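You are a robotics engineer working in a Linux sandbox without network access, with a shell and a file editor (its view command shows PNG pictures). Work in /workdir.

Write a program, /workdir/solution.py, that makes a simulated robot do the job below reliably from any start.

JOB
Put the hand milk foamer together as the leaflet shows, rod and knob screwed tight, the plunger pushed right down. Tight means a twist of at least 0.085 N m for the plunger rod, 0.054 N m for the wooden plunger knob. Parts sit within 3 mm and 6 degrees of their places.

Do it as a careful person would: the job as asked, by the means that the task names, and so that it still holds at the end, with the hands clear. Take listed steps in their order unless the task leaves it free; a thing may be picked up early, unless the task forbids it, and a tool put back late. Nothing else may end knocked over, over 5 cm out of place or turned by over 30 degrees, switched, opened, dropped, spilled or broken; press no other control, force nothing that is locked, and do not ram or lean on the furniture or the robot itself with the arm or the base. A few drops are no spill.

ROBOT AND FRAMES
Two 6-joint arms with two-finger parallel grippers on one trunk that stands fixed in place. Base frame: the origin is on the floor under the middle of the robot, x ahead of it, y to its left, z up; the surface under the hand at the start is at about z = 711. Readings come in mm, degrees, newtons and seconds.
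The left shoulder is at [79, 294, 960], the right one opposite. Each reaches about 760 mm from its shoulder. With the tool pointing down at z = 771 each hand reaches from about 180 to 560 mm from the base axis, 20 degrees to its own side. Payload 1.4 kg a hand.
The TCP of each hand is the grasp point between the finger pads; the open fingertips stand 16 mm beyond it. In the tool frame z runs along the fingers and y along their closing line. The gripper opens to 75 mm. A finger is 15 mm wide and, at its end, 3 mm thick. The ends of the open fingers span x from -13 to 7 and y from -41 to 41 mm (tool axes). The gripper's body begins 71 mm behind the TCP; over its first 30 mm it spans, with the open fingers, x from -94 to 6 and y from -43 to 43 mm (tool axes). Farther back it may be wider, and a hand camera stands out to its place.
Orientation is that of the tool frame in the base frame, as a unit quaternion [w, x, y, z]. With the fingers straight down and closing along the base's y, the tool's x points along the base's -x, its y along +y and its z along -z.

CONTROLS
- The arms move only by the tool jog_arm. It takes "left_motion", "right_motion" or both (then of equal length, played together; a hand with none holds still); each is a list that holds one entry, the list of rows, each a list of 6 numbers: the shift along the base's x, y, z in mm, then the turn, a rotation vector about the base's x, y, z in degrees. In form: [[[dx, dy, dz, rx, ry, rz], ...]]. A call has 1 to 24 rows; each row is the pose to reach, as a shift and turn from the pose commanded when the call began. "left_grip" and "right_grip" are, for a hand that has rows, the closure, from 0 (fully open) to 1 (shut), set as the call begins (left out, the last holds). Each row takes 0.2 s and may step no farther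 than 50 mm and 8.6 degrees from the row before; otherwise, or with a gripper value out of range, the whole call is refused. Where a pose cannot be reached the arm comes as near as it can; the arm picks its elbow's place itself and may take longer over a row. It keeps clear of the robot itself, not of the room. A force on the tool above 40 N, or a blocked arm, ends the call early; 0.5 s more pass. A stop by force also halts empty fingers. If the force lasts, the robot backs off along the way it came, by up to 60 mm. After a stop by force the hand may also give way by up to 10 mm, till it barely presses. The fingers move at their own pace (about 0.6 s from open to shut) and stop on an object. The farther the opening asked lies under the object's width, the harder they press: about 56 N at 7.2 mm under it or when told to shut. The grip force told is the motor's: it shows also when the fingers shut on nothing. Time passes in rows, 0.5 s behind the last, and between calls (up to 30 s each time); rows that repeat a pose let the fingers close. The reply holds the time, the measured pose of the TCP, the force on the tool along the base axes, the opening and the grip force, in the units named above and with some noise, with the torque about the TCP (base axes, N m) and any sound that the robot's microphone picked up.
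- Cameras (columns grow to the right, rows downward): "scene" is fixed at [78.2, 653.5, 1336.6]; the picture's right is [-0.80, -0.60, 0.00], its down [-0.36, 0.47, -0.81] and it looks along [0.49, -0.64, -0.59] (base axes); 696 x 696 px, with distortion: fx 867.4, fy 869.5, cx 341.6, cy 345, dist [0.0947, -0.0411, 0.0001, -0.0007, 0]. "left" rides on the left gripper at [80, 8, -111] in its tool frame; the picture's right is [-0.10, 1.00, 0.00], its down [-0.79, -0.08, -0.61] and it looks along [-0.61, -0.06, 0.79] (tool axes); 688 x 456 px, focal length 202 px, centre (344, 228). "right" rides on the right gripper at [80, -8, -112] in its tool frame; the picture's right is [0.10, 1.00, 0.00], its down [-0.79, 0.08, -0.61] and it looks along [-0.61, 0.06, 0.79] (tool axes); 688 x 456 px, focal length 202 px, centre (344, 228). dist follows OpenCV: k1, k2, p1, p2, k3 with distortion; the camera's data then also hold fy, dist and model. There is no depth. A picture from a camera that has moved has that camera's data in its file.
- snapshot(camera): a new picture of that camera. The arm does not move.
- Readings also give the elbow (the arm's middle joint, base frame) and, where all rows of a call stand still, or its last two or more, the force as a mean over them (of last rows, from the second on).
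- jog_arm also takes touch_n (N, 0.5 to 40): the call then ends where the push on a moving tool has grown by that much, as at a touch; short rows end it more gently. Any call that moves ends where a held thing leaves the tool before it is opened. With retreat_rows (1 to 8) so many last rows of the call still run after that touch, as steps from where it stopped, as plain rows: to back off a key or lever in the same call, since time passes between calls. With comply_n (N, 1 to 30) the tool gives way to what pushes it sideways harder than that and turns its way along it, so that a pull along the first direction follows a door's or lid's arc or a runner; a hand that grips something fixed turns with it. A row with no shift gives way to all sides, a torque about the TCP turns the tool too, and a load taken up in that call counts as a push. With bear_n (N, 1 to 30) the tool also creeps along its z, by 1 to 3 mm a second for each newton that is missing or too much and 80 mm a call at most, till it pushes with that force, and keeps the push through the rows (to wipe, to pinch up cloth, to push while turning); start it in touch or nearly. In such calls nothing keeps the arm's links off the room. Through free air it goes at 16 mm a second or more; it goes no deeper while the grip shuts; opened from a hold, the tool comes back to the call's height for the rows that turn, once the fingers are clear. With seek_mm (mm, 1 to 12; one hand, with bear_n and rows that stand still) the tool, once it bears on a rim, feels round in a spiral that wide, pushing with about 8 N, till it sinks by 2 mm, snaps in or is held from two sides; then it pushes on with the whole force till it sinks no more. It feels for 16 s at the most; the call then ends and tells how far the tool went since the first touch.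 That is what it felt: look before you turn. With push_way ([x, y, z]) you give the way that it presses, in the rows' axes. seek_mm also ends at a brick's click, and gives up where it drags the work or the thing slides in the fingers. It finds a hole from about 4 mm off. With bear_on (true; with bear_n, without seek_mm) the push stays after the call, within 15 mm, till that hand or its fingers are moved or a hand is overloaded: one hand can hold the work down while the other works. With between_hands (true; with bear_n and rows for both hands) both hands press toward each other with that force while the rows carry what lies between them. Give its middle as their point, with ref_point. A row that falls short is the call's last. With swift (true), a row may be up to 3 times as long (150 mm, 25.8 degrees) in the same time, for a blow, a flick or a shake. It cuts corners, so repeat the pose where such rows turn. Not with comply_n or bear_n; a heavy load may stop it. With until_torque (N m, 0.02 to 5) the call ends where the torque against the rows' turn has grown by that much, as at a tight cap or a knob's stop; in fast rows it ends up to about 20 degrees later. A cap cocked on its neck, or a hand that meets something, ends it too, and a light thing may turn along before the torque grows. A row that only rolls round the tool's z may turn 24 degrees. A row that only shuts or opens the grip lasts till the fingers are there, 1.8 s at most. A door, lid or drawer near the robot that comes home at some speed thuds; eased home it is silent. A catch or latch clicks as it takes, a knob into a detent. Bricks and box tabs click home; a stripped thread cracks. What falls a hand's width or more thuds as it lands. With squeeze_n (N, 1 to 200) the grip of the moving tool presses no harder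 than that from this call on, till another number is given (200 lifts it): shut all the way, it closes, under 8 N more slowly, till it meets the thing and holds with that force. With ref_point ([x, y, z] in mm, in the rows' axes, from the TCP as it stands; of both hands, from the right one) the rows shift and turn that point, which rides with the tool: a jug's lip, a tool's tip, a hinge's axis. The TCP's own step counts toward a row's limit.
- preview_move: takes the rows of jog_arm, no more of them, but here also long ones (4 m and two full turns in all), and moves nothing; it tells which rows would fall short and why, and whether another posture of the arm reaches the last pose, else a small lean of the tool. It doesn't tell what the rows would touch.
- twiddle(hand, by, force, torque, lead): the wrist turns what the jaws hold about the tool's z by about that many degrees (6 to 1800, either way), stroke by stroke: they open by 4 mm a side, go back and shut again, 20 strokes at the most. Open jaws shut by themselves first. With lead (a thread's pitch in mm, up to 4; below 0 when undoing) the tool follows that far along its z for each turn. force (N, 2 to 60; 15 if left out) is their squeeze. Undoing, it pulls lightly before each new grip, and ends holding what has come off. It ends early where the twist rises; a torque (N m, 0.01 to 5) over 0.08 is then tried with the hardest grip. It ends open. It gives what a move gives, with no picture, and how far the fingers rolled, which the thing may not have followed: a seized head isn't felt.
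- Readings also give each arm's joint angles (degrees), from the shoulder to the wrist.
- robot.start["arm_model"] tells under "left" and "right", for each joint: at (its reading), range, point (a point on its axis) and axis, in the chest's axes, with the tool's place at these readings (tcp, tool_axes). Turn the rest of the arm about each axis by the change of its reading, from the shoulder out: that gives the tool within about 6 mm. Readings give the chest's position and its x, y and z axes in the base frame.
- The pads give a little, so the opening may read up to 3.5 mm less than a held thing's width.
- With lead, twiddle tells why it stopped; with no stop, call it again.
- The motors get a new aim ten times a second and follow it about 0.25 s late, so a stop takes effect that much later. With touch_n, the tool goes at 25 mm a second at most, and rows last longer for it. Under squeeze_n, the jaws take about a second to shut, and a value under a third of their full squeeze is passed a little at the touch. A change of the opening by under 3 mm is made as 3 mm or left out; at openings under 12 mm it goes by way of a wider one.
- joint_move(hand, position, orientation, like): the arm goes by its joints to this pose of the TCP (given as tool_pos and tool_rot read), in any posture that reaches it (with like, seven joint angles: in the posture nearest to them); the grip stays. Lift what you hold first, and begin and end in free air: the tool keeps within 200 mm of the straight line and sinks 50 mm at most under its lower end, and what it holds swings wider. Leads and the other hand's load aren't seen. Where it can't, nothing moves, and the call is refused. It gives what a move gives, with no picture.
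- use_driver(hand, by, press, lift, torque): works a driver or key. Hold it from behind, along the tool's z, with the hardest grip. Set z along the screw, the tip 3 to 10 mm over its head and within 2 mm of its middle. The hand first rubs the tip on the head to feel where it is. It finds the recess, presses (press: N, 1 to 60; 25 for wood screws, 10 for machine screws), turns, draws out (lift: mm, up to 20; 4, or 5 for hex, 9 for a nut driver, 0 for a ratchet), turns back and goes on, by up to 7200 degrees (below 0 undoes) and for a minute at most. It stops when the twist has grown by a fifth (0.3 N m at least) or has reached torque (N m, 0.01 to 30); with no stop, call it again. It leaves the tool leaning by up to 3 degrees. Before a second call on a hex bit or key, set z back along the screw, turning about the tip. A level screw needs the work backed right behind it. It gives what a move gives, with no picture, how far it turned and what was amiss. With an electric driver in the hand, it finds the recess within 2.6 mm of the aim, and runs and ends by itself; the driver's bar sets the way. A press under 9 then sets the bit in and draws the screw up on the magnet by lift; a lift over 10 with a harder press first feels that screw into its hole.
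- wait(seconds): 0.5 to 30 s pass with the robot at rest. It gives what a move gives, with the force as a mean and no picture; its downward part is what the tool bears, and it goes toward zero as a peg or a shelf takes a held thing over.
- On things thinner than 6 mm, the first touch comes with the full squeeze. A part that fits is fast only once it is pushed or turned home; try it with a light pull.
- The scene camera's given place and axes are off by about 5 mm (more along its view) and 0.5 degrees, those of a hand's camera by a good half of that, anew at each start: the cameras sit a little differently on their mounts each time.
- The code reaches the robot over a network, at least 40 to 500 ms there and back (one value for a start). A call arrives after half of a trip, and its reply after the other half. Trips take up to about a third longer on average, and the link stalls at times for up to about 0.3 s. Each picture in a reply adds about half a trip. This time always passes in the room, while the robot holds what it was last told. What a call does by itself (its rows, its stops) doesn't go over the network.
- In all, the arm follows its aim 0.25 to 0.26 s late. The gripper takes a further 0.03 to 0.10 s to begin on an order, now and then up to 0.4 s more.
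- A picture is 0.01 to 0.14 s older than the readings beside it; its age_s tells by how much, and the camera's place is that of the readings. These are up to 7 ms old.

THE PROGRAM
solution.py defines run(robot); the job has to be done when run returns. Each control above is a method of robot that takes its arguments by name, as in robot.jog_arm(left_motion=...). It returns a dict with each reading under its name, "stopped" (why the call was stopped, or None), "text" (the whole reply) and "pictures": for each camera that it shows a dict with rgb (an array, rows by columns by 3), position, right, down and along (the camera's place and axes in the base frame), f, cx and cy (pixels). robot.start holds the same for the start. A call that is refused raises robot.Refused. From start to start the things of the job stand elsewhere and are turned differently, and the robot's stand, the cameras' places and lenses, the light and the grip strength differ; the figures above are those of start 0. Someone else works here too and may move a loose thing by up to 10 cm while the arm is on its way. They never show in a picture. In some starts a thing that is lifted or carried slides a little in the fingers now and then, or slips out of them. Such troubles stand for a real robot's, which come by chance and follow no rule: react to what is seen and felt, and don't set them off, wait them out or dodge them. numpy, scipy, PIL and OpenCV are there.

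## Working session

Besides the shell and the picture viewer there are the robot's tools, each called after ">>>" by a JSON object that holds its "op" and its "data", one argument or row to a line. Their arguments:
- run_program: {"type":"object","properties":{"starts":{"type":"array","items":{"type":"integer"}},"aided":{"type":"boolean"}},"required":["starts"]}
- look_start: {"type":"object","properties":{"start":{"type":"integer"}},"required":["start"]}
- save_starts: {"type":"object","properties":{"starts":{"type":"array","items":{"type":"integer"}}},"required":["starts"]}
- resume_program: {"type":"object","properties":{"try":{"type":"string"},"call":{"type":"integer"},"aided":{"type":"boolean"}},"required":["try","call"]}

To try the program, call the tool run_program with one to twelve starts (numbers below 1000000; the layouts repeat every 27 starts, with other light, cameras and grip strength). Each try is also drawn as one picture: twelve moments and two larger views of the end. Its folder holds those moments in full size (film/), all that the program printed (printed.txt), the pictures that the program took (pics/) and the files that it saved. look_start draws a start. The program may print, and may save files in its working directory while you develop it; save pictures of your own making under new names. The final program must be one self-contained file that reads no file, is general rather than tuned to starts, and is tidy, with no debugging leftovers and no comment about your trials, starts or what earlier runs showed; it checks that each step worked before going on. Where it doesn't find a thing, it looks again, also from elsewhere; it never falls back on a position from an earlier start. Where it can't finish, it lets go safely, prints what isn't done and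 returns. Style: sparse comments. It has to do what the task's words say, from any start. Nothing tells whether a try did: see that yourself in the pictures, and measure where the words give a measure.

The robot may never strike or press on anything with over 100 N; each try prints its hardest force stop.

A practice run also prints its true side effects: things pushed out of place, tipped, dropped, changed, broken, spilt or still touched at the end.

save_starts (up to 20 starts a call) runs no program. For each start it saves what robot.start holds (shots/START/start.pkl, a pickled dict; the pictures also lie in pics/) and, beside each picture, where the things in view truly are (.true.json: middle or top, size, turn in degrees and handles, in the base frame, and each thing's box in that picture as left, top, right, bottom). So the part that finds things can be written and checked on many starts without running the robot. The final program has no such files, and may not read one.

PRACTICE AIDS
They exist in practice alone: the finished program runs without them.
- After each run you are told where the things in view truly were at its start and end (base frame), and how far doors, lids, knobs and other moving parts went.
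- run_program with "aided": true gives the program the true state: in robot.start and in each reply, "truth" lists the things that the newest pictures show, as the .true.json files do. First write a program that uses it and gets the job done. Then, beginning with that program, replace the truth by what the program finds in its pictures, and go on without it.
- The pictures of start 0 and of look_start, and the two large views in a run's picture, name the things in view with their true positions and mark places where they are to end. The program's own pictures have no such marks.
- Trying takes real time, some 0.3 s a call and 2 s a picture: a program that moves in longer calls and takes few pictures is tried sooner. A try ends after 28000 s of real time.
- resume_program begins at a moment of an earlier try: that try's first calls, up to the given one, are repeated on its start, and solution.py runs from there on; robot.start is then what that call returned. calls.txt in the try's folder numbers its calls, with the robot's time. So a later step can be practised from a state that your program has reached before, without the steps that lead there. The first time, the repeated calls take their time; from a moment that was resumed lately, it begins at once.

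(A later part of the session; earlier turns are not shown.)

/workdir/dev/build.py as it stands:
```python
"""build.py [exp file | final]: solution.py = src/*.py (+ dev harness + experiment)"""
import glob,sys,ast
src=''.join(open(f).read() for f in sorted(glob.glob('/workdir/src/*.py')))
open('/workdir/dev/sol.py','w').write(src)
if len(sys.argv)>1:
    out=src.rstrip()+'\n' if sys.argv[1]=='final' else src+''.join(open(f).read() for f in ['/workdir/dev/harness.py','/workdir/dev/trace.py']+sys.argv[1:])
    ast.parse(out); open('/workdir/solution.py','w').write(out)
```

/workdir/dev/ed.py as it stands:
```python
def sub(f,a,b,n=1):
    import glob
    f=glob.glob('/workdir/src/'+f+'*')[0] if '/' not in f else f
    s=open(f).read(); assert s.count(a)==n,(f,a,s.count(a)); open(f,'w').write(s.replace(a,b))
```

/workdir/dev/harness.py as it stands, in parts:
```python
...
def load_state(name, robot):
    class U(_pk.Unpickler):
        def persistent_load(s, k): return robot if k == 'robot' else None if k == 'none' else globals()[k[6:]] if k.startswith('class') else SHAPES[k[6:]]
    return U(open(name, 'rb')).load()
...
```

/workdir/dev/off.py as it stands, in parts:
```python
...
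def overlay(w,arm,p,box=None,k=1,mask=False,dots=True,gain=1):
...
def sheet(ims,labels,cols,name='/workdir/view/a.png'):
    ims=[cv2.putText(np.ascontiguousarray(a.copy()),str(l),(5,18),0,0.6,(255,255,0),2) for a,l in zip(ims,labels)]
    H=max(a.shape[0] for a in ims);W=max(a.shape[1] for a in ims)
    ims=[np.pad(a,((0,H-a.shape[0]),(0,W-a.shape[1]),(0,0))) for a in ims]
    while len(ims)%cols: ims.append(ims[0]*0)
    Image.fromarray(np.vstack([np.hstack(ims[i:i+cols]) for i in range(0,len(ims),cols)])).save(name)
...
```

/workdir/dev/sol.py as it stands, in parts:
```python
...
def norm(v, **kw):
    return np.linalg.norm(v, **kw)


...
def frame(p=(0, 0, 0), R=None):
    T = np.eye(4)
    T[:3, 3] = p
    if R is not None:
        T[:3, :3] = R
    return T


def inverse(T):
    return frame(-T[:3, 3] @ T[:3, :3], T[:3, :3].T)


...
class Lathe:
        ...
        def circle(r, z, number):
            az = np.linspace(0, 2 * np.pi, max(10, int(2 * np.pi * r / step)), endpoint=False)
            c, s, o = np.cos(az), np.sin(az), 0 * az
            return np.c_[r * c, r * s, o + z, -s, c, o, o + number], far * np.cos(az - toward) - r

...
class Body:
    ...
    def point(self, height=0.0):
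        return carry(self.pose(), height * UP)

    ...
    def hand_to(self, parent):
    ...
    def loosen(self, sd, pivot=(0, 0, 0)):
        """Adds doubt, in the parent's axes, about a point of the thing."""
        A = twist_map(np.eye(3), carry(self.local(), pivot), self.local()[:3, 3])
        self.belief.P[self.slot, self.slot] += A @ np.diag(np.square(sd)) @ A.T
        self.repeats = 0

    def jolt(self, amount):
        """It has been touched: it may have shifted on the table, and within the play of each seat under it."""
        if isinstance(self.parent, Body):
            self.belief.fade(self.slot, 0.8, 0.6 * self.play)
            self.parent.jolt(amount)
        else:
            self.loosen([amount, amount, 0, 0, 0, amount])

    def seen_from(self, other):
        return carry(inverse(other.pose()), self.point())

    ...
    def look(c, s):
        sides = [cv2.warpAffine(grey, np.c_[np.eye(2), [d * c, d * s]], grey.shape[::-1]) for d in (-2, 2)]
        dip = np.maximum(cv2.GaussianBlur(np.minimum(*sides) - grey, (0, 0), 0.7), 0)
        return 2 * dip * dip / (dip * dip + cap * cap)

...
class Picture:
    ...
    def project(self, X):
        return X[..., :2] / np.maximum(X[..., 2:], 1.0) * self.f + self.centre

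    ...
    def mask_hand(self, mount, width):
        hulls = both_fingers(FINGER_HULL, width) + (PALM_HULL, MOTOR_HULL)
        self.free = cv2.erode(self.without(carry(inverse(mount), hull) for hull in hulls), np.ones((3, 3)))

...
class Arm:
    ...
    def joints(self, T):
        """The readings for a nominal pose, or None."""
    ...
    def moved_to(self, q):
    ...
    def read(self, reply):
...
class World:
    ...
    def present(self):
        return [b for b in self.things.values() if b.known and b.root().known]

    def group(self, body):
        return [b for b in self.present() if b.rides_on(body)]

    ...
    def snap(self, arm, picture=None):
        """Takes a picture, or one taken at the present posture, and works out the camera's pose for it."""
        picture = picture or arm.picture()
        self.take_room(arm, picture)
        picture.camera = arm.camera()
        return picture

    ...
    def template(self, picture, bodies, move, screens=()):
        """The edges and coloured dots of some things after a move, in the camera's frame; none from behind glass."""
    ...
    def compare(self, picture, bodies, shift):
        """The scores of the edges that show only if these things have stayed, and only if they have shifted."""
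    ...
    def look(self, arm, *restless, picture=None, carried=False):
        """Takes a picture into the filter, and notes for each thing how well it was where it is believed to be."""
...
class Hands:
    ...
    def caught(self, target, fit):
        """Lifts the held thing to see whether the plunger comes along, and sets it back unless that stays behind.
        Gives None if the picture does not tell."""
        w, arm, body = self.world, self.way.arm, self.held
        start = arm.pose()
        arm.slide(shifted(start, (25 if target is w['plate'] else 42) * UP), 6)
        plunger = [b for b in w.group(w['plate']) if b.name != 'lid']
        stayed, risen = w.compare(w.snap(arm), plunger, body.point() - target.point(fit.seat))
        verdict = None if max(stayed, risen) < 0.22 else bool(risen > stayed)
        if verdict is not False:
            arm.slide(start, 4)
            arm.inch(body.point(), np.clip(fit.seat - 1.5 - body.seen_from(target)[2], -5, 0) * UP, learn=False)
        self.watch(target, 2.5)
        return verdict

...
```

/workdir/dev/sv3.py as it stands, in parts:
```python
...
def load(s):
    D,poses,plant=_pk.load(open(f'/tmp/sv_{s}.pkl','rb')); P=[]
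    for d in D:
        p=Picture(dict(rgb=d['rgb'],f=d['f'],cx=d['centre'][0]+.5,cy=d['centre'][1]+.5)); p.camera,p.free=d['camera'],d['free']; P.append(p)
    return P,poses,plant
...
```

View /workdir/view/a.png

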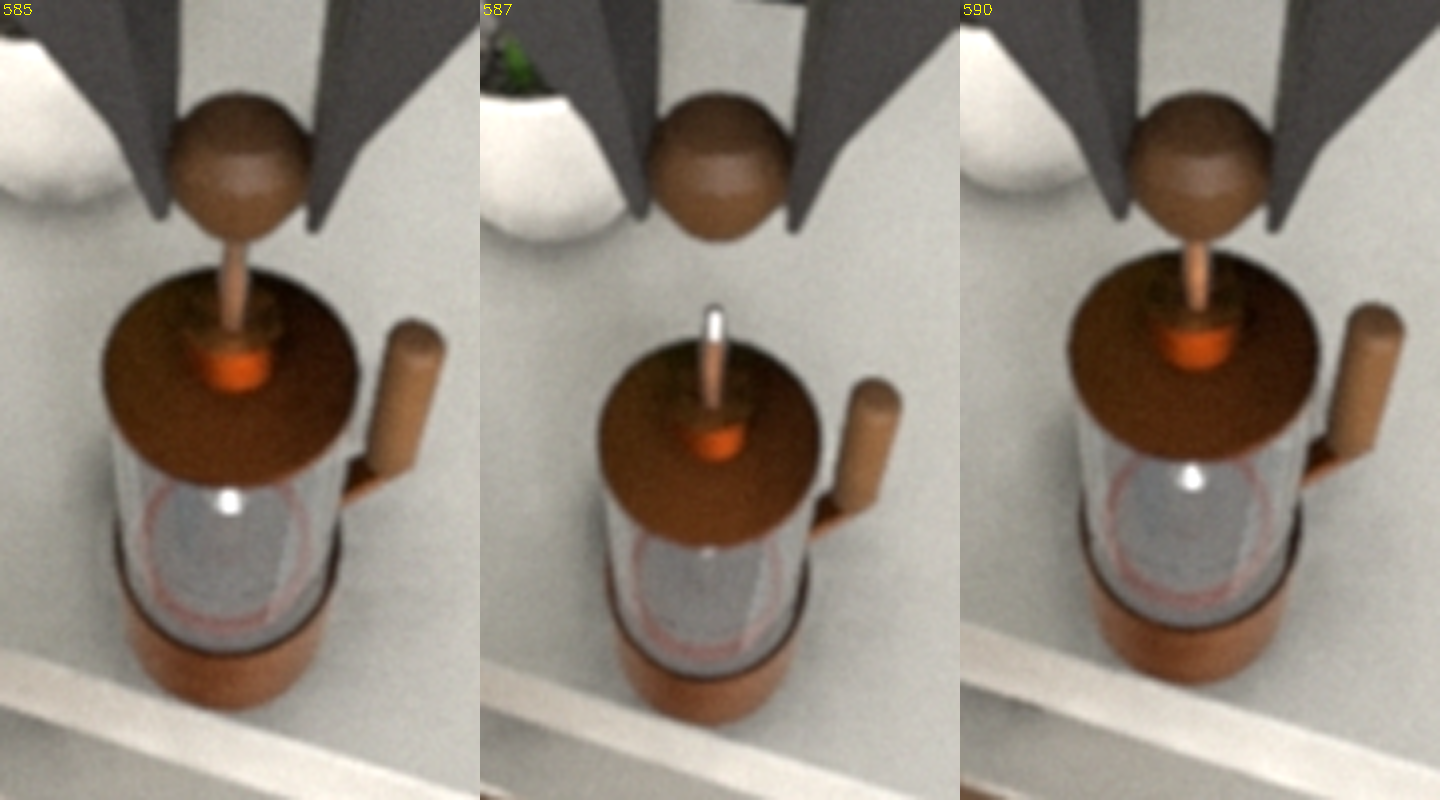

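>>> {"op": "run_program", "data": {
  "starts": [196,199,203],
  "aided": true
}}

```text
start 196: the program ran to its end; ended at 1561 s after 732 calls; force stops 0; side effects: none; picture: runs/042_start196/film.png
truly, at the start (base frame, mm): copper beaker holder middle [617.0, 137.0, 758.0], turned -4.0 degrees; foamer beaker middle [582.0, 250.0, 768.0], turned -125.0 degrees; plunger foot plate middle [481.0, 191.0, 729.0], turned 85.0 degrees; black mesh disc middle [479.0, 84.0, 735.0], turned -87.0 degrees; blue spacer middle [559.0, 64.0, 716.0], turned 146.0 degrees; red mesh disc middle [484.0, -8.0, 735.0], turned -87.0 degrees; copper foamer lid middle [478.0, 325.0, 724.0], turned 115.0 degrees; plunger rod middle [661.0, 56.0, 783.0], turned -102.0 degrees; wooden plunger knob middle [509.0, -135.0, 723.0], turned -80.0 degrees; disc rest middle [481.0, 38.0, 726.0], turned -87.0 degrees; rod stand middle [661.0, 56.0, 722.0], turned -102.0 degrees
truly, at the end (base frame, mm): copper beaker holder middle [479.0, -233.0, 758.0], turned -48.0 degrees; foamer beaker middle [466.0, -220.0, 774.0], turned -144.0 degrees; red mesh disc middle [465.0, -221.0, 747.0], turned 44.0 degrees; copper foamer lid middle [466.0, -220.0, 836.0], turned 59.0 degrees; plunger rod middle [465.0, -220.0, 816.0], turned -48.0 degrees; wooden plunger knob middle [465.0, -220.0, 887.0], turned 41.0 degrees
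ALL DONE
real 2238 sim 1560.7 calls 732

start 199: the program ran to its end; ended at 1411 s after 781 calls; force stops 0; side effects: none; picture: runs/042_start199/film.png
truly, at the start (base frame, mm): copper beaker holder middle [533.0, 55.0, 758.0], turned 88.0 degrees; foamer beaker middle [539.0, 181.0, 768.0], turned 62.0 degrees; plunger foot plate middle [405.0, 88.0, 729.0], turned -90.0 degrees; black mesh disc middle [410.0, 15.0, 735.0], turned -96.0 degrees; blue spacer middle [385.0, 143.0, 716.0], turned 59.0 degrees; red mesh disc middle [401.0, -77.0, 735.0], turned -96.0 degrees; copper foamer lid middle [430.0, 219.0, 724.0], turned 28.0 degrees; plunger rod middle [531.0, -51.0, 783.0], turned -73.0 degrees; wooden plunger knob middle [421.0, -179.0, 723.0], turned 63.0 degrees; disc rest middle [406.0, -31.0, 726.0], turned -96.0 degrees; pebble middle [524.0, -192.0, 798.0], turned 42.0 degrees; bamboo plant middle [580.0, -187.0, 1018.0], turned -80.0 degrees; pebble middle [538.0, -210.0, 797.0], turned -70.0 degrees; pebble middle [560.0, -143.0, 798.0], turned -12.0 degrees; pebble middle [560.0, -218.0, 797.0], turned -75.0 degrees; pebble middle [582.0, -150.0, 798.0], turned -73.0 degrees
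truly, at the end (base frame, mm): copper beaker holder middle [399.0, -336.0, 758.0], turned 34.0 degrees; foamer beaker middle [384.0, -345.0, 774.0], turned 0.0 degrees; black mesh disc middle [384.0, -345.0, 732.0], turned -24.0 degrees; red mesh disc middle [383.0, -346.0, 747.0], turned -50.0 degrees; copper foamer lid middle [383.0, -345.0, 836.0], turned -5.0 degrees; plunger rod middle [384.0, -346.0, 816.0], turned 11.0 degrees; wooden plunger knob middle [384.0, -346.0, 887.0], turned 116.0 degrees; pebble middle [524.0, -192.0, 798.0], turned 42.0 degrees; pebble middle [538.0, -210.0, 797.0], turned -70.0 degrees; pebble middle [560.0, -218.0, 797.0], turned -75.0 degrees; pebble middle [524.0, -169.0, 798.0], turned -61.0 degrees; bamboo plant middle [580.0, -187.0, 1018.0], turned -80.0 degrees; pebble middle [582.0, -210.0, 798.0], turned -47.0 degrees; pebble middle [538.0, -150.0, 797.0], turned -4.0 degrees; pebble middle [560.0, -143.0, 798.0], turned -12.0 degrees; pebble middle [596.0, -169.0, 797.0], turned 15.0 degrees
ALL DONE
real 2032 sim 1410.5 calls 781

start 203: the program ran to its end; ended at 1338 s after 714 calls; force stops 0; side effects: none; picture: runs/042_start203/film.png
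truly, at the start (base frame, mm): copper beaker holder middle [563.0, -23.0, 758.0], turned -176.0 degrees; foamer beaker middle [445.0, 202.0, 768.0], turned 57.0 degrees; plunger foot plate middle [441.0, 41.0, 729.0], turned 85.0 degrees; black mesh disc middle [426.0, -94.0, 735.0], turned -92.0 degrees; blue spacer middle [558.0, 200.0, 716.0], turned -3.0 degrees; red mesh disc middle [423.0, -186.0, 735.0], turned -92.0 degrees; copper foamer lid middle [558.0, 101.0, 724.0], turned 174.0 degrees; plunger rod middle [561.0, -109.0, 783.0], turned -87.0 degrees; wooden plunger knob middle [478.0, -310.0, 723.0], turned 108.0 degrees; disc rest middle [424.0, -140.0, 726.0], turned -92.0 degrees; rod stand middle [561.0, -109.0, 722.0], turned -87.0 degrees; pebble middle [610.0, -193.0, 798.0], turned -12.0 degrees; bamboo plant middle [630.0, -237.0, 1018.0], turned -80.0 degrees; pebble middle [632.0, -200.0, 798.0], turned -73.0 degrees; pebble middle [610.0, -268.0, 797.0], turned -75.0 degrees; pebble middle [646.0, -219.0, 797.0], turned 15.0 degrees
truly, at the end (base frame, mm): copper beaker holder middle [426.0, -403.0, 758.0], turned 102.0 degrees; foamer beaker middle [429.0, -420.0, 774.0], turned -30.0 degrees; plunger foot plate middle [429.0, -421.0, 739.0], turned 132.0 degrees; black mesh disc middle [430.0, -421.0, 732.0], turned -78.0 degrees; red mesh disc middle [429.0, -421.0, 747.0], turned -80.0 degrees; copper foamer lid middle [429.0, -421.0, 836.0], turned 123.0 degrees; plunger rod middle [429.0, -421.0, 816.0], turned 19.0 degrees; wooden plunger knob middle [429.0, -421.0, 887.0], turned 174.0 degrees; pebble middle [574.0, -242.0, 798.0], turned 42.0 degrees; pebble middle [588.0, -260.0, 797.0], turned -70.0 degrees; pebble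 middle [574.0, -219.0, 798.0], turned -61.0 degrees; disc rest middle [424.0, -140.0, 726.0], turned -92.0 degrees; pebble middle [610.0, -268.0, 797.0], turned -75.0 degrees; bamboo plant middle [630.0, -237.0, 1018.0], turned -80.0 degrees; pebble middle [588.0, -200.0, 797.0], turned -4.0 degrees; pebble middle [632.0, -260.0, 798.0], turned -47.0 degrees
ALL DONE
real 1984 sim 1338.2 calls 714
```

```bash
cd /workdir; for s in 196 199 203; do echo == $s; grep -v ' w[0-9]\| stroke\|sweep' runs/042_start$s/trace.txt | cut -c1-200; done
```

```text
== 196
== cp 0 0 finding the parts t=0
[15] survey err 3 2 1 3 3 3 3 3 3 2 2 bounds (434,686,396)
== cp 15 1 setting out the holder t=40.8
[27] took holder hol l45 w 67.5 tilt3 m92 s51 @(592,141,719)t2
[30] brought (465,-213,715) tilt3 m94 s54 @(466,-212,711)t3
[45] down holder (473,-225,711) (471,-223,711) @(470,-220,711)
== cp 45 2 the beaker in the holder t=128.1
[55] took beaker bea l45 w 59.1 tilt2 m81 s63 @(573,251,723)t2
[57] brought (574,-8,725) tilt2 m78 s62 @(574,-6,724)t2
[72] down beaker (581,-11,711) (579,-10,711) @(578,-8,711)
[88] took beaker bea r45 w 59.4 tilt2 m73 s47 @(571,-13,721)t2
[90] brought (463,-227,779) tilt1 m66 s52 @(464,-223,777)t2
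[114] fitted beaker (0.4,-0.1,5.5) t(1,-1,5) m74 @(468,-221,716)
== cp 114 3 setting out the foot plate t=280.8
== cp 114 4 the black disc on the stud t=280.8
[125] took black disc bla l0 w 51.0 tilt0 m98 s47 @(478,84,755)
[127] brought (482,188,768) tilt0 m91 s43 @(482,190,768)
[153] fitted black disc (-0.0,-0.0,8.7) t(-1,0,9) m100 @(480,191,720)
== cp 153 5 the spacer on the stud t=362.7
[162] took spacer spa l30 w 16.7 tilt1 m97 s39 @(558,64,735)
[164] brought (482,190,768) tilt0 m97 s41 @(481,192,767)t1
[192] fitted spacer (-0.0,-0.0,13.7) t(0,0,14) m91 @(479,191,725)
== cp 192 6 the red disc on the stud t=434.7
[206] took red disc red l15 w 50.5 tilt1 m96 s52 @(482,-7,753)
[208] brought (483,190,764) tilt2 m97 s55 @(482,191,763)t2
[236] fitted red disc (-0.1,0.0,23.4) t(0,1,24) m97 @(479,192,735)
== cp 236 7 the rod on the stud t=520.4
[249] took rod rod l45 w 4.9 tilt1 m93 s56 @(658,58,734)t1
[251] brought (477,192,779) tilt1 m89 s61 @(477,193,779)
[268]  COMPARE stay 0.20 risen 0.63 @(470,195,728)t1
[274] fitted rod (-0.0,0.0,34.7) t(0,0,35) m83 @(478,194,746)
== cp 274 8 screwing the rod tight t=595.0
== cp 427 9 the plunger in the beaker t=908.8
[446] took plate rod r45 w 4.9 tilt1 m79 s50 @(472,182,724)t2
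[449] brought (466,-224,862) tilt1 m68 s51 @(464,-221,861)t1
[473] fitted plate (-0.3,-0.2,5.0) t(0,0,5) m- @(466,-220,721)
== cp 473 10 the lid over the rod t=1013.4
[483] took lid lid l30 w 21.1 tilt4 m63 s52 @(475,325,732)
[485] brought (579,2,731) tilt1 m64 s56 @(578,4,728)t3
[492] down lid (581,0,711) (582,1,711) @(580,3,711)
[511] took lid lid r30 w 20.5 tilt2 m76 s60 @(580,3,730)
[514] brought (469,-221,902) tilt0 m73 s48 @(466,-218,899)t2
[538] fitted lid (0.1,-0.0,73.2) t(0,0,73) m57 @(467,-220,823)
== cp 538 11 the knob on the rod t=1154.9
[552] took knob kno r15 w 25.4 tilt0 m100 s67 @(509,-134,733)
[554] brought (472,-221,902) tilt0 m100 s71 @(469,-218,902)
[572]  COMPARE stay 0.67 risen 0.01 @(467,-220,721)
[588]  COMPARE stay 0.00 risen 0.77 @(466,-221,760)
[594] fitted knob (0.0,-0.0,130.1) t(0,0,130) m62 @(467,-221,880)
== cp 594 12 screwing the knob tight t=1272.8
[617] JUMP holder (3,-4,0) 0° s49 now (468,-224,711) t0 @(467,-220,711)
== cp 730 end t=1552.6
ALL DONE 
== 199
== cp 0 0 finding the parts t=0
[16] survey err 1 2 3 1 1 2 1 2 1 1 3 bounds (332,578,299)
== cp 16 1 setting out the holder t=39.1
Setback: the holder is not where it was
[33] took holder han r45 w 17.0 tilt2 m75 s49 @(488,70,716)t3
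[36] brought (379,-342,729) tilt2 m79 s42 @(384,-343,725)t2
[51] down holder (387,-345,711) (385,-345,711) @(387,-345,711)
== cp 51 2 the beaker in the holder t=129.4
[65] took beaker bea l30 w 59.6 tilt1 m72 s46 @(534,182,727)t1
[67] brought (512,59,725) tilt1 m81 s47 @(514,57,724)t2
[82] down beaker (519,54,711) (518,56,711) @(519,55,711)
[96] took beaker bea r30 w 59.2 tilt1 m86 s54 @(513,51,722)t2
[99] brought (377,-345,780) tilt1 m83 s63 @(380,-345,778)t2
[120] fitted beaker (-0.1,-0.5,5.4) t(1,-1,5) m81 @(386,-346,716)
== cp 120 3 setting out the foot plate t=249.8
[132] took plate pla r15 w 50.0 tilt0 m78 s25 @(406,87,731)
[136] brought (456,-429,733) tilt0 m66 s29 @(457,-429,734)
[144] down plate (451,-428,711) (451,-427,711) @(452,-428,711)
== cp 144 4 the black disc on the stud t=303.1
[162] took black disc bla r0 w 51.1 tilt0 m93 s53 @(412,16,756)
[166] brought (452,-426,765) tilt1 m84 s47 @(453,-427,765)
[231] fitted black disc (0.1,-0.0,8.6) t(-1,0,9) m90 @(447,-428,720)
== cp 231 5 the spacer on the stud t=446.9
[241] took spacer spa r30 w 17.0 tilt1 m100 s50 @(384,142,730)t1
[244] brought (446,-426,764) tilt0 m89 s42 @(447,-426,764)t1
[279] LOCATE spacer False 6 (444,-427,724) s42 m83 @(445,-426,725)
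[279] fitted spacer (-0.1,0.0,13.5) t(0,0,14) m83 @(445,-426,725)
== cp 279 6 the red disc on the stud t=549.0
[291] took red disc red r0 w 51.1 tilt0 m96 s42 @(398,-78,755)
[294] brought (444,-425,767) tilt0 m96 s56 @(445,-426,766)
[320] fitted red disc (-0.0,-0.1,23.4) t(0,0,24) m99 @(445,-427,735)
== cp 320 7 the rod on the stud t=623.7
[330] took rod rod r30 w 4.8 tilt1 m83 s36 @(526,-53,735)t1
[333] brought (437,-421,777) tilt2 m98 s61 @(440,-422,777)t2
[353]  COMPARE stay 0.18 risen 0.67 @(436,-423,730)t2
[359] fitted rod (0.0,-0.1,34.7) t(0,0,35) m93 @(441,-425,746)
== cp 359 8 screwing the rod tight t=699.8
[442] JUMP plate (-3,-2,0) 0° s33 now (432,-423,711) t0 @(435,-421,711)
[472] JUMP plate (7,3,0) 0° s37 now (436,-409,711) t0 @(437,-407,711)
[480] JUMP plate (1,-4,0) 0° s35 now (437,-412,711) t0 @(438,-411,711)
== cp 534 9 the plunger in the beaker t=986.0
[548] took plate rod r15 w 4.8 tilt1 m26 s38 @(422,-416,730)t1
[550] brought (381,-343,864) tilt1 m35 s40 @(383,-345,864)
[570] fitted plate (0.2,-0.1,5.0) t(-1,0,5) m29 @(384,-345,721)
== cp 570 10 the lid over the rod t=1043.8
[582] took lid lid r45 w 20.7 tilt1 m80 s48 @(428,216,726)t1
[585] brought (383,-344,901) tilt0 m80 s39 @(384,-345,899)t1
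[613] fitted lid (0.2,0.1,73.4) t(1,1,73) m78 @(384,-345,823)
== cp 613 11 the knob on the rod t=1120.3
[625] took knob kno r15 w 25.5 tilt0 m100 s66 @(420,-178,731)
[627] brought (382,-343,899) tilt0 m100 s69 @(382,-344,899)
[638]  COMPARE stay 0.00 risen 0.77 @(383,-345,758)t1
[644] fitted knob (0.0,0.0,130.0) t(0,0,130) m86 @(384,-345,880)
== cp 644 12 screwing the knob tight t=1177.8
[687] JUMP holder (1,-6,0) 0° s41 now (382,-344,711) t0 @(385,-346,711)
== cp 780 end t=1404.5
ALL DONE 
== 203
== cp 0 0 finding the parts t=0
[15] survey err 7 7 3 2 2 3 3 3 3 3 3 bounds (382,616,247)
== cp 15 1 setting out the holder t=41.4
[27] took holder han r30 w 16.8 tilt2 m80 s51 @(571,-27,718)t2
[30] brought (426,-416,724) tilt3 m78 s44 @(429,-418,721)t3
[45] down holder (437,-421,711) (432,-419,711) @(433,-421,711)
== cp 45 2 the beaker in the holder t=117.6
[55] took beaker bea r45 w 59.5 tilt2 m77 s53 @(440,195,720)t2
[58] brought (427,-416,770) tilt0 m95 s63 @(429,-418,769)t1
[79] fitted beaker (0.0,-0.2,5.4) t(0,0,5) m87 @(430,-420,716)
== cp 79 3 setting out the foot plate t=186.6
== cp 79 4 the black disc on the stud t=186.6
[91] took black disc bla r15 w 50.5 tilt0 m100 s48 @(428,-93,756)
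[93] brought (443,44,765) tilt1 m100 s52 @(444,42,765)t1
[179] fitted black disc (0.1,-0.1,8.6) t(1,0,9) m100 @(441,41,720)
== cp 179 5 the spacer on the stud t=354.3
[190] took spacer spa l15 w 16.8 tilt1 m100 s44 @(557,200,734)
[192] brought (438,44,764) tilt1 m100 s37 @(439,42,765)
[207] fitted spacer (0.0,0.0,13.6) t(0,0,14) m89 @(440,41,725)
== cp 207 6 the red disc on the stud t=407.4
[222] took red disc red r15 w 50.3 tilt0 m100 s53 @(423,-187,757)
[224] brought (439,43,760) tilt0 m99 s60 @(441,40,760)
[249] fitted red disc (-0.0,0.0,23.7) t(0,1,24) m90 @(439,41,735)
== cp 249 7 the rod on the stud t=483.8
[259] took rod rod r45 w 4.9 tilt0 m92 s51 @(560,-110,738)
[261] brought (436,37,780) tilt1 m90 s55 @(439,36,779)t1
[283]  COMPARE stay 0.21 risen 0.62 @(432,34,727)t1
[289] fitted rod (-0.0,-0.0,34.7) t(0,0,35) m83 @(439,40,746)
== cp 289 8 screwing the rod tight t=555.4
[394] JUMP plate (-6,-5,0) 0° s39 now (422,49,711) t0 @(425,48,711)
== cp 454 9 the plunger in the beaker t=852.7
[468] took plate rod r30 w 4.6 tilt0 m84 s52 @(425,45,728)t1
[471] brought (423,-417,859) tilt1 m85 s50 @(425,-419,857)t2
[488] fitted plate (0.7,0.8,4.9) t(-1,0,5) m- @(428,-420,721)
== cp 488 10 the lid over the rod t=922.8
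[505] took lid lid r45 w 21.1 tilt5 m66 s45 @(556,100,728)t1
[508] brought (426,-417,900) tilt0 m61 s37 @(428,-419,896)t5
[534] fitted lid (-0.3,-0.1,73.5) t(0,0,73) m74 @(429,-420,823)
== cp 534 11 the knob on the rod t=1009.3
[543] took knob kno r15 w 25.3 tilt0 m100 s65 @(477,-310,733)
[545] brought (427,-419,899) tilt0 m100 s61 @(428,-421,898)t1
[559]  COMPARE stay 0.60 risen 0.01 @(429,-420,721)
[571]  COMPARE stay 0.00 risen 0.84 @(428,-420,760)
[577] fitted knob (-0.0,0.0,130.2) t(0,0,130) m100 @(428,-420,880)
== cp 577 12 screwing the knob tight t=1087.3
== cp 713 end t=1332.4
ALL DONE 
```

```bash
cd /workdir
cat > dev/k196.py <<'E'
exec(open('/workdir/dev/off.py').read().split("\nif __na"+"me__")[0])
d='/workdir/runs/041_start196'
fs=[f for f in sorted(glob.glob(d+'/pics/*.png'),key=lambda f:int(os.path.basename(f).split('_')[0])) if not os.path.basename(f).startswith('000')]
sn=[int(l.split()[0]) for l in open(d+'/calls.txt') if 'snapshot' in l]
F=dict(zip(sn,fs))
j=load_state('/workdir/runs/042_start196/cp538.pkl',None); w=j.world; arm=w.right
def pic(n,width):
    f=F[n][:-4]; s=json.load(open(f+'.json')); s['rgb']=np.array(Image.open(f+'.png').convert('RGB'))
    C=frame(s['position'],np.c_[s['right'],s['down'],s['along']]); arm.moved_to(arm.joints(C@inverse(arm.told_mount))); arm.width=width
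    p=Picture(s); p.mask_hand(arm.mount,width); p.n=n; return p
w['holder'].jolt(3)
for n in (546,549,551,553,555,557,559): w.look(arm,picture=pic(n,48.7))
k=w['knob']; k.hand_to(arm); k.loosen([1,1,1,1,1,1])
for n in (563,565,566,568,575,579,585):
    w['rod'].jolt(.7); w.look(arm,picture=pic(n,25.4)); print(n,k.seen_from(w['rod']),k.match,w['rod'].match,w['lid'].match)
p=w.snap(arm,pic(587,25.4)); plunger=[b for b in w.group(w['plate']) if b.name!='lid']; shift=k.point()-w['rod'].point(130)
print(shift,w.compare(p,plunger,shift))
screens=[b for b in w.present() if b not in plunger]
cases=[w.template(p,plunger,m,screens)[0] for m in (np.eye(4),frame(shift))]
box=(284,60,404,260); im=overlay(w,arm,p,box,5,dots=False); ims=[]
for e,r in (cases,cases[::-1]):
    ap=norm(p.project(e[:,None,:3])-p.project(r[:,:3]),axis=2); e=e[ap.min(1,initial=9)>3]; a=im.copy()
    for u in p.project(e[:,:3]): cv2.circle(a,tuple(int(v) for v in ((u-box[:2])*5+2)),2,(0,255,0),-1)
    ims.append(a[::-1,::-1])
sheet(ims,['stay','risen'],2)
E
python3 dev/k196.py
```

```text
563 [-32.15  90.03 -20.85] 1.0 0.45384615384615384 0.6702702702702703
565 [ -1.42  -0.05 149.15] 1.0 0.42424242424242425 0.8099173553719008
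566 [ -1.44  -0.52 149.66] 1.0 0.48484848484848486 0.8916666666666667
568 [  0.02  -1.46 138.72] 1.0 0.23809523809523808 0.8048780487804879
575 [ -0.5   -2.52 135.69] 1.0 0.3442622950819672 0.823076923076923
579 [ -2.29  -4.04 136.72] 1.0 0.3508771929824561 0.8870967741935484
585 [ -0.52  -2.29 133.19] 1.0 0.3333333333333333 0.8740157480314961
[-6.68 -1.99 41.08] [np.float64(0.32142857142857145), np.float64(0.3343589743589744)]
```

View /workdir/view/a.png

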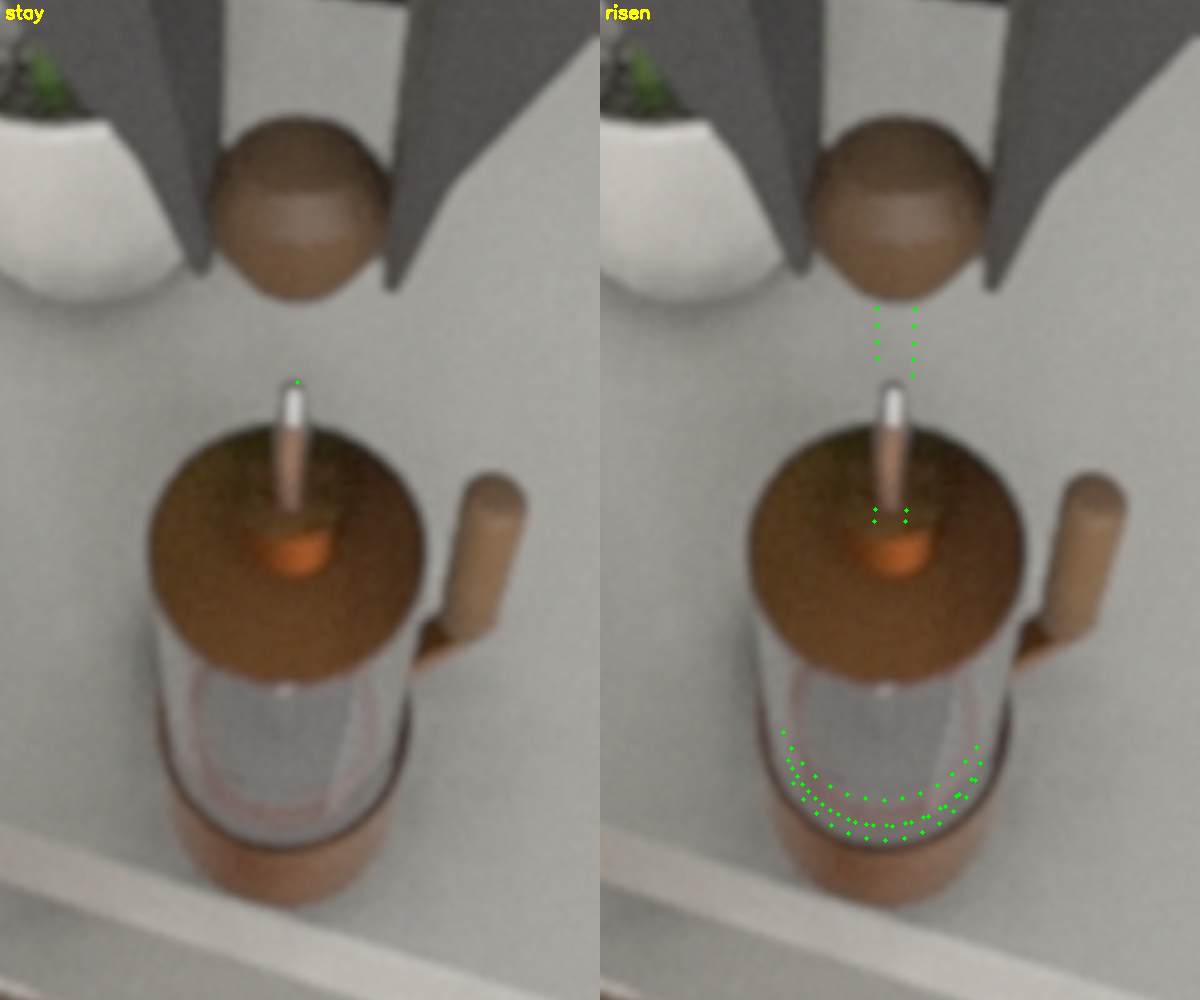

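```bash
cd /workdir; cat dev/ed.py; python3 - <<'E'
exec(open('dev/ed.py').read())
sub('f_', """        plunger = [b for b in w.group(w['plate']) if b.name != 'lid']
""", """        plunger = w.group(target) if target is w['plate'] else [target]
""")
sub('f_', """        verdict = None if max(stayed, risen) < 0.22 else bool(risen > stayed)
""", """        verdict = True if risen > max(stayed, 0.33) else False if stayed > max(risen, 0.22) else None
""")
E
sed -i "s/plunger=\[b for b in w.group(w\['plate'\]) if b.name!='lid'\]/plunger=[w['rod']]/" dev/k196.py; python3 dev/k196.py | tail -1
for s in 0 2 12 21; do echo == $s; cat runs/040_start$s/trace.txt | cut -c1-330 | grep -v '^\[.*took'; done; cat dev/fake.py
```

```text
def sub(f,a,b,n=1):
    import glob
    f=glob.glob('/workdir/src/'+f+'*')[0] if '/' not in f else f
    s=open(f).read(); assert s.count(a)==n,(f,a,s.count(a)); open(f,'w').write(s.replace(a,b))
[-6.68 -1.99 41.08] [np.float64(0.32142857142857145), np.float64(0.07564102564102564)]
== 0
[15] survey err 3 4 3 3 3 3 4 3 2 3 2 bounds (381,634,344)
release rod [ 547.02 -446.13  716.18] top [-0.19  0.54  0.82]
{'name': 'plunger rod', 'centre': [525.0, -370.0, 716.0], 'size': [14.0, 14.0, 133.0], 'yaw': -163.0, 'tilt': 92, 'foot_top_z': [705.0, 728.0]}
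== cp 37 rod t=93.5
release beaker [547.35 228.94 734.11] top [0.03 0.76 0.65]
{'name': 'foamer beaker', 'centre': [556.0, 305.0, 741.0], 'size': [60.0, 60.0, 115.0], 'yaw': 177.0, 'tilt': 90, 'foot_top_z': [706.0, 775.0]}
== cp 59 beaker t=136.1
release holder [516.09 168.15 729.71] top [-0.22  0.52  0.83]
{'name': 'copper beaker holder', 'centre': [504.0, 213.0, 758.0], 'size': [103.0, 68.0, 95.0], 'yaw': 120.0, 'tilt': 38, 'foot_top_z': [685.0, 830.0]}
== cp 78 holder t=176.4
cannot topple knob
[100] brought (518,-192,729) tilt0 m100 s60 @(519,-189,728)t1
[110] down knob (518,-191,711) (517,-191,711) @(518,-188,711)
== cp 110 knob t=234.8
release spacer [ 534.52 -117.81  728.59] top [-0.16 -0.93  0.33]
{'name': 'blue spacer', 'centre': [537.0, -108.0, 716.0], 'size': [18.0, 18.0, 10.0], 'yaw': -166.0, 'tilt': 0, 'foot_top_z': [711.0, 721.0]}
== cp 128 spacer t=273.6
== cp 130 toppled t=282.8
== cp 165 end t=371.2
rod [525.0, -370.0, 716.0] 92 | beaker [556.0, 305.0, 741.0] 90 | holder [504.0, 213.0, 758.0] 38 | knob [518.0, -188.0, 723.0] 0 | spacer [537.0, -108.0, 716.0] 0 | 
== 2
[15] survey err 2 4 4 ? 3 3 3 3 3 4 2 bounds (379,638,247)
release rod [ 439.5  -413.57  717.79] top [0.44 0.37 0.82]
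{'name': 'plunger rod', 'centre': [500.0, -365.0, 716.0], 'size': [14.0, 14.0, 133.0], 'yaw': -48.0, 'tilt': 92, 'foot_top_z': [704.0, 729.0]}
== cp 33 rod t=97.4
release beaker [545.24 144.74 732.58] top [0.03 0.76 0.65]
{'name': 'foamer beaker', 'centre': [554.0, 215.0, 741.0], 'size': [60.0, 60.0, 115.0], 'yaw': -4.0, 'tilt': 90, 'foot_top_z': [706.0, 775.0]}
== cp 53 beaker t=137.2
release holder [513.73  95.32 728.59] top [-0.27  0.49  0.83]
{'name': 'copper beaker holder', 'centre': [511.0, 103.0, 758.0], 'size': [103.0, 68.0, 95.0], 'yaw': 115.0, 'tilt': 0, 'foot_top_z': [711.0, 806.0]}
== cp 70 holder t=171.9
release knob [467.57  -7.42 721.46] top [-0.66  0.62  0.42]
{'name': 'wooden plunger knob', 'centre': [464.0, -1.0, 724.0], 'size': [27.0, 27.0, 25.0], 'yaw': 151.0, 'tilt': 60, 'foot_top_z': [705.0, 743.0]}
== cp 92 knob t=220.3
release spacer [ 538.11 -137.33  722.29] top [-0.2  -0.92  0.34]
{'name': 'blue spacer', 'centre': [528.0, -147.0, 720.0], 'size': [18.0, 18.0, 10.0], 'yaw': 168.0, 'tilt': 90, 'foot_top_z': [707.0, 732.0]}
== cp 114 spacer t=263.7
== cp 116 toppled t=272.4
== cp 154 end t=374.6
rod [500.0, -365.0, 716.0] 92 | beaker [554.0, 215.0, 741.0] 90 | holder [511.0, 103.0, 758.0] 0 | knob [464.0, -1.0, 724.0] 60 | spacer [528.0, -147.0, 720.0] 90 | 
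== 12
[15] survey err 2 3 1 3 2 3 3 2 2 3 1 bounds (333,581,346)
release rod [ 487.38 -345.55  715.65] top [-0.37  0.43  0.82]
{'name': 'plunger rod', 'centre': [440.0, -285.0, 716.0], 'size': [14.0, 14.0, 133.0], 'yaw': -137.0, 'tilt': 92, 'foot_top_z': [704.0, 729.0]}
== cp 37 rod t=96.5
release beaker [544.07 281.43 739.29] top [-0.25 -0.72  0.65]
{'name': 'foamer beaker', 'centre': [516.0, 211.0, 741.0], 'size': [60.0, 60.0, 115.0], 'yaw': -20.0, 'tilt': 90, 'foot_top_z': [700.0, 782.0]}
== cp 57 beaker t=135.5
release holder [ 437.58 -415.63  730.87] top [ 0.51 -0.31  0.8 ]
{'name': 'copper beaker holder', 'centre': [470.0, -431.0, 797.0], 'size': [103.0, 68.0, 95.0], 'yaw': -36.0, 'tilt': 38, 'foot_top_z': [727.0, 867.0]}
== cp 80 holder t=197.0
[84] LOCATE knob False 1 (411,-121,711) s1 m37 @(411,-119,711)
trouble knob the knob is not where it was
== cp 84 knob t=208.8
cannot topple spacer
[97] brought (492,80,733) tilt0 m100 s57 @(493,82,733)t1
[105] down spacer (494,81,711) (493,81,711) @(494,83,711)
== cp 105 spacer t=249.9
== cp 107 toppled t=258.2
== cp 145 end t=355.6
rod [440.0, -285.0, 716.0] 92 | beaker [516.0, 211.0, 741.0] 90 | holder [317.0, -371.0, 950.0] 37 | knob [489.0, -164.0, 725.0] 90 | spacer [494.0, 83.0, 716.0] 0 | 
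== 21
[15] survey err 1 5 1 ? 2 2 2 2 2 2 0 bounds (333,574,198)
release rod [ 489.7  -434.04  714.97] top [-0.46  0.32  0.82]
{'name': 'plunger rod', 'centre': [427.0, -387.0, 716.0], 'size': [14.0, 14.0, 133.0], 'yaw': -126.0, 'tilt': 92, 'foot_top_z': [706.0, 727.0]}
== cp 33 rod t=104.0
release beaker [539.31 126.16 732.98] top [-0.54 -0.53  0.65]
{'name': 'foamer beaker', 'centre': [479.0, 82.0, 741.0], 'size': [60.0, 60.0, 115.0], 'yaw': 133.0, 'tilt': 90, 'foot_top_z': [710.0, 772.0]}
== cp 58 beaker t=162.0
release holder [492.96 -65.69 729.19] top [-0.11 -0.55  0.83]
{'name': 'copper beaker holder', 'centre': [489.0, -109.0, 758.0], 'size': [103.0, 68.0, 95.0], 'yaw': -106.0, 'tilt': 38, 'foot_top_z': [685.0, 830.0]}
== cp 77 holder t=210.6
release knob [ 536.18 -385.29  723.61] top [-0.18 -0.89  0.42]
{'name': 'wooden plunger knob', 'centre': [537.0, -402.0, 725.0], 'size': [27.0, 27.0, 25.0], 'yaw': 170.0, 'tilt': 90, 'foot_top_z': [706.0, 743.0]}
== cp 100 knob t=262.5
cannot topple spacer
[118] brought (487,-233,733) tilt0 m55 s4 @(487,-232,734)t1
[130] down spacer (486,-235,711) (486,-235,711) @(486,-234,711)
== cp 130 spacer t=331.4
== cp 132 toppled t=342.9
== cp 167 end t=457.4
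rod [427.0, -387.0, 716.0] 92 | beaker [479.0, 82.0, 741.0] 90 | holder [489.0, -109.0, 758.0] 38 | knob [537.0, -402.0, 725.0] 90 | spacer [486.0, -234.0, 716.0] 0 | 
"""offline planning test with an ideal robot: python3 dev/fake.py 0,1,2 [v]"""
import sys,pickle,json,glob,time,os,subprocess
os.chdir('/workdir'); src=''.join(open(f).read() for f in sorted(glob.glob(os.environ.get('SRC','src')+'/*.py')))+open('dev/harness.py').read()
exec(compile(src,'sol','exec'))
V=len(sys.argv)>2
def truth_of(s):
    t={}
    for k in (s+27,s):
        for f in glob.glob(f'shots/{k}/pics/*.true.json'):
            j=json.load(open(f)); j=j['things'] if isinstance(j,dict) else j
            for x in j: t[x['name']]=x
    return t
class R:
    Refused=KeyboardInterrupt
    def __init__(s,n): s.start=pickle.load(open(f'shots/{n}/start.pkl','rb')); s.truth=truth_of(n); s.n=0; s.t=0
def follow(s,way,*a,**k):
    if k.get('width'): s.width=k['width']
    w=JOB.world
    if w.group(s) and len(way)>3:
        b=JOB.hands.held; L=inverse(s.pose())@b.pose(); qs=[s.q]+list(way)
        X=np.array([(s.pose(q)@L)[:3,3] for a,c in zip(qs,qs[1:]) for q in np.linspace(a,c,5)]); d=norm(np.diff(X,axis=0),axis=1); ins=np.minimum(X[1:,0]-w.front,w.left_end-X[1:,1])
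        EXPO[:]+=[d.sum(),d@(ins<10),d@(X[1:,2]-TABLE>70),d@(X[1:,2]-TABLE>130)]
        if d@(ins<10)>20: OUT.append('EDGE%d'%ins.min())
    s.q=way[-1]; return dict(stopped=None)
def inch(s,at,shift,turn=(0,0,0),**k):
    H=JOB.hands
    if H.held and H.held.name in THREADS and JOB.world[FITS[H.held.name].target].known:
        f=FITS[H.held.name]; p=H.held.seen_from(JOB.world[f.target])
        if norm(p[:2])<5: shift=np.r_[shift[:2],max(shift[2],f.seat-p[2])]
    q=s.solve(shifted(s.pose(),shift))
    if q is None: raise Trouble('inch')
    s.q=q
def grip(s,width,**k): s.width=width
def shut(s,arm,part,width,sq): arm.width=width
Arm.follow,Arm.inch,Arm.grip,Arm.lean,Hands.shut=follow,inch,grip,lambda *a,**k:0,shut
Arm.picture=lambda s:type("P",(),dict(maps={}))()
def look(s,arm,*a,**k):
    for b in s.present(): b.match=1.; b.score=.5
World.look=look; World.snap=lambda *a,**k:None; World.compare=lambda *a:(0,1); World.calibrate=lambda *a:0
def survey(s):
    w=s.world; t=w.robot.truth
    if 'bamboo plant' not in t: t['bamboo plant']=dict(centre=PLANTS[N%27])
    s.tour(LOOKOUTS[0])
    init_from_truth(w,t); w.fixtures={}
    if not w['stand'].known: w['stand'].put(None,shifted(w['rod'].pose(),-6*UP),np.ones(6))
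    w['rod'].put(w['stand'],frame(6*UP),np.ones(6))
    for a in w.arms: a.torque=np.array([0,0,.2])
    x,y=t['bamboo plant']['centre'][:2]; w.fixtures['plant']=PLANT,frame([x-float(os.environ.get("PX",4)),y+float(os.environ.get("PY",4)),TABLE])
    Finder.table_beyond=staticmethod(lambda p,line,way: (line[0,0]-(x-250)-3) if way[0] else (y+487-3-line[0,1]))
    s.find_bounds([]); s.find_rest()
Finder.survey=survey
PLANTS={20:(630,-187),25:(680,-137),26:(680,-187)}
_take,_down,_sweep,_bring=Hands.take,Hands.set_down,Hands.sweep,Hands.bring
def take(s,b,e): _take(s,b,e); way=s.way; OUT.append(f'{b.name[:3]}{"H" if way.part.name=="handle" else ""}:{way.arm.side[0].upper()}{way.pitch}/{way.merit:.0f}')
def down(s,spots): b=s.held; _down(s,spots); OUT.append('>(%d,%d)'%tuple(b.point()[:2]))
def sweep(s,*a): r=_sweep(s,*a); OUT.append(f'~{r[1].side[0]}{r[0]}p{180-tilt(r.grip):.0f}' if r else '~NONE'); return r
Hands.take,Hands.set_down,Hands.sweep=take,down,sweep
for N in (range(27) if sys.argv[1]=='all' else eval('['+sys.argv[1]+']')):
    OUT=[]; EXPO=np.zeros(4); t0=time.time(); JOB=Job(R(N))
    try:
        for label,f,*a in JOB.steps(): f(*a)
        JOB.leave()
    except Trouble as e:
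        OUT.append(f'FAIL {label}: {e}')
        if V: print(_tb.format_exc()[-600:])
    print(N,' '.join(OUT),EXPO.round(),f'[{time.time()-t0:.0f}s]',flush=True)
```

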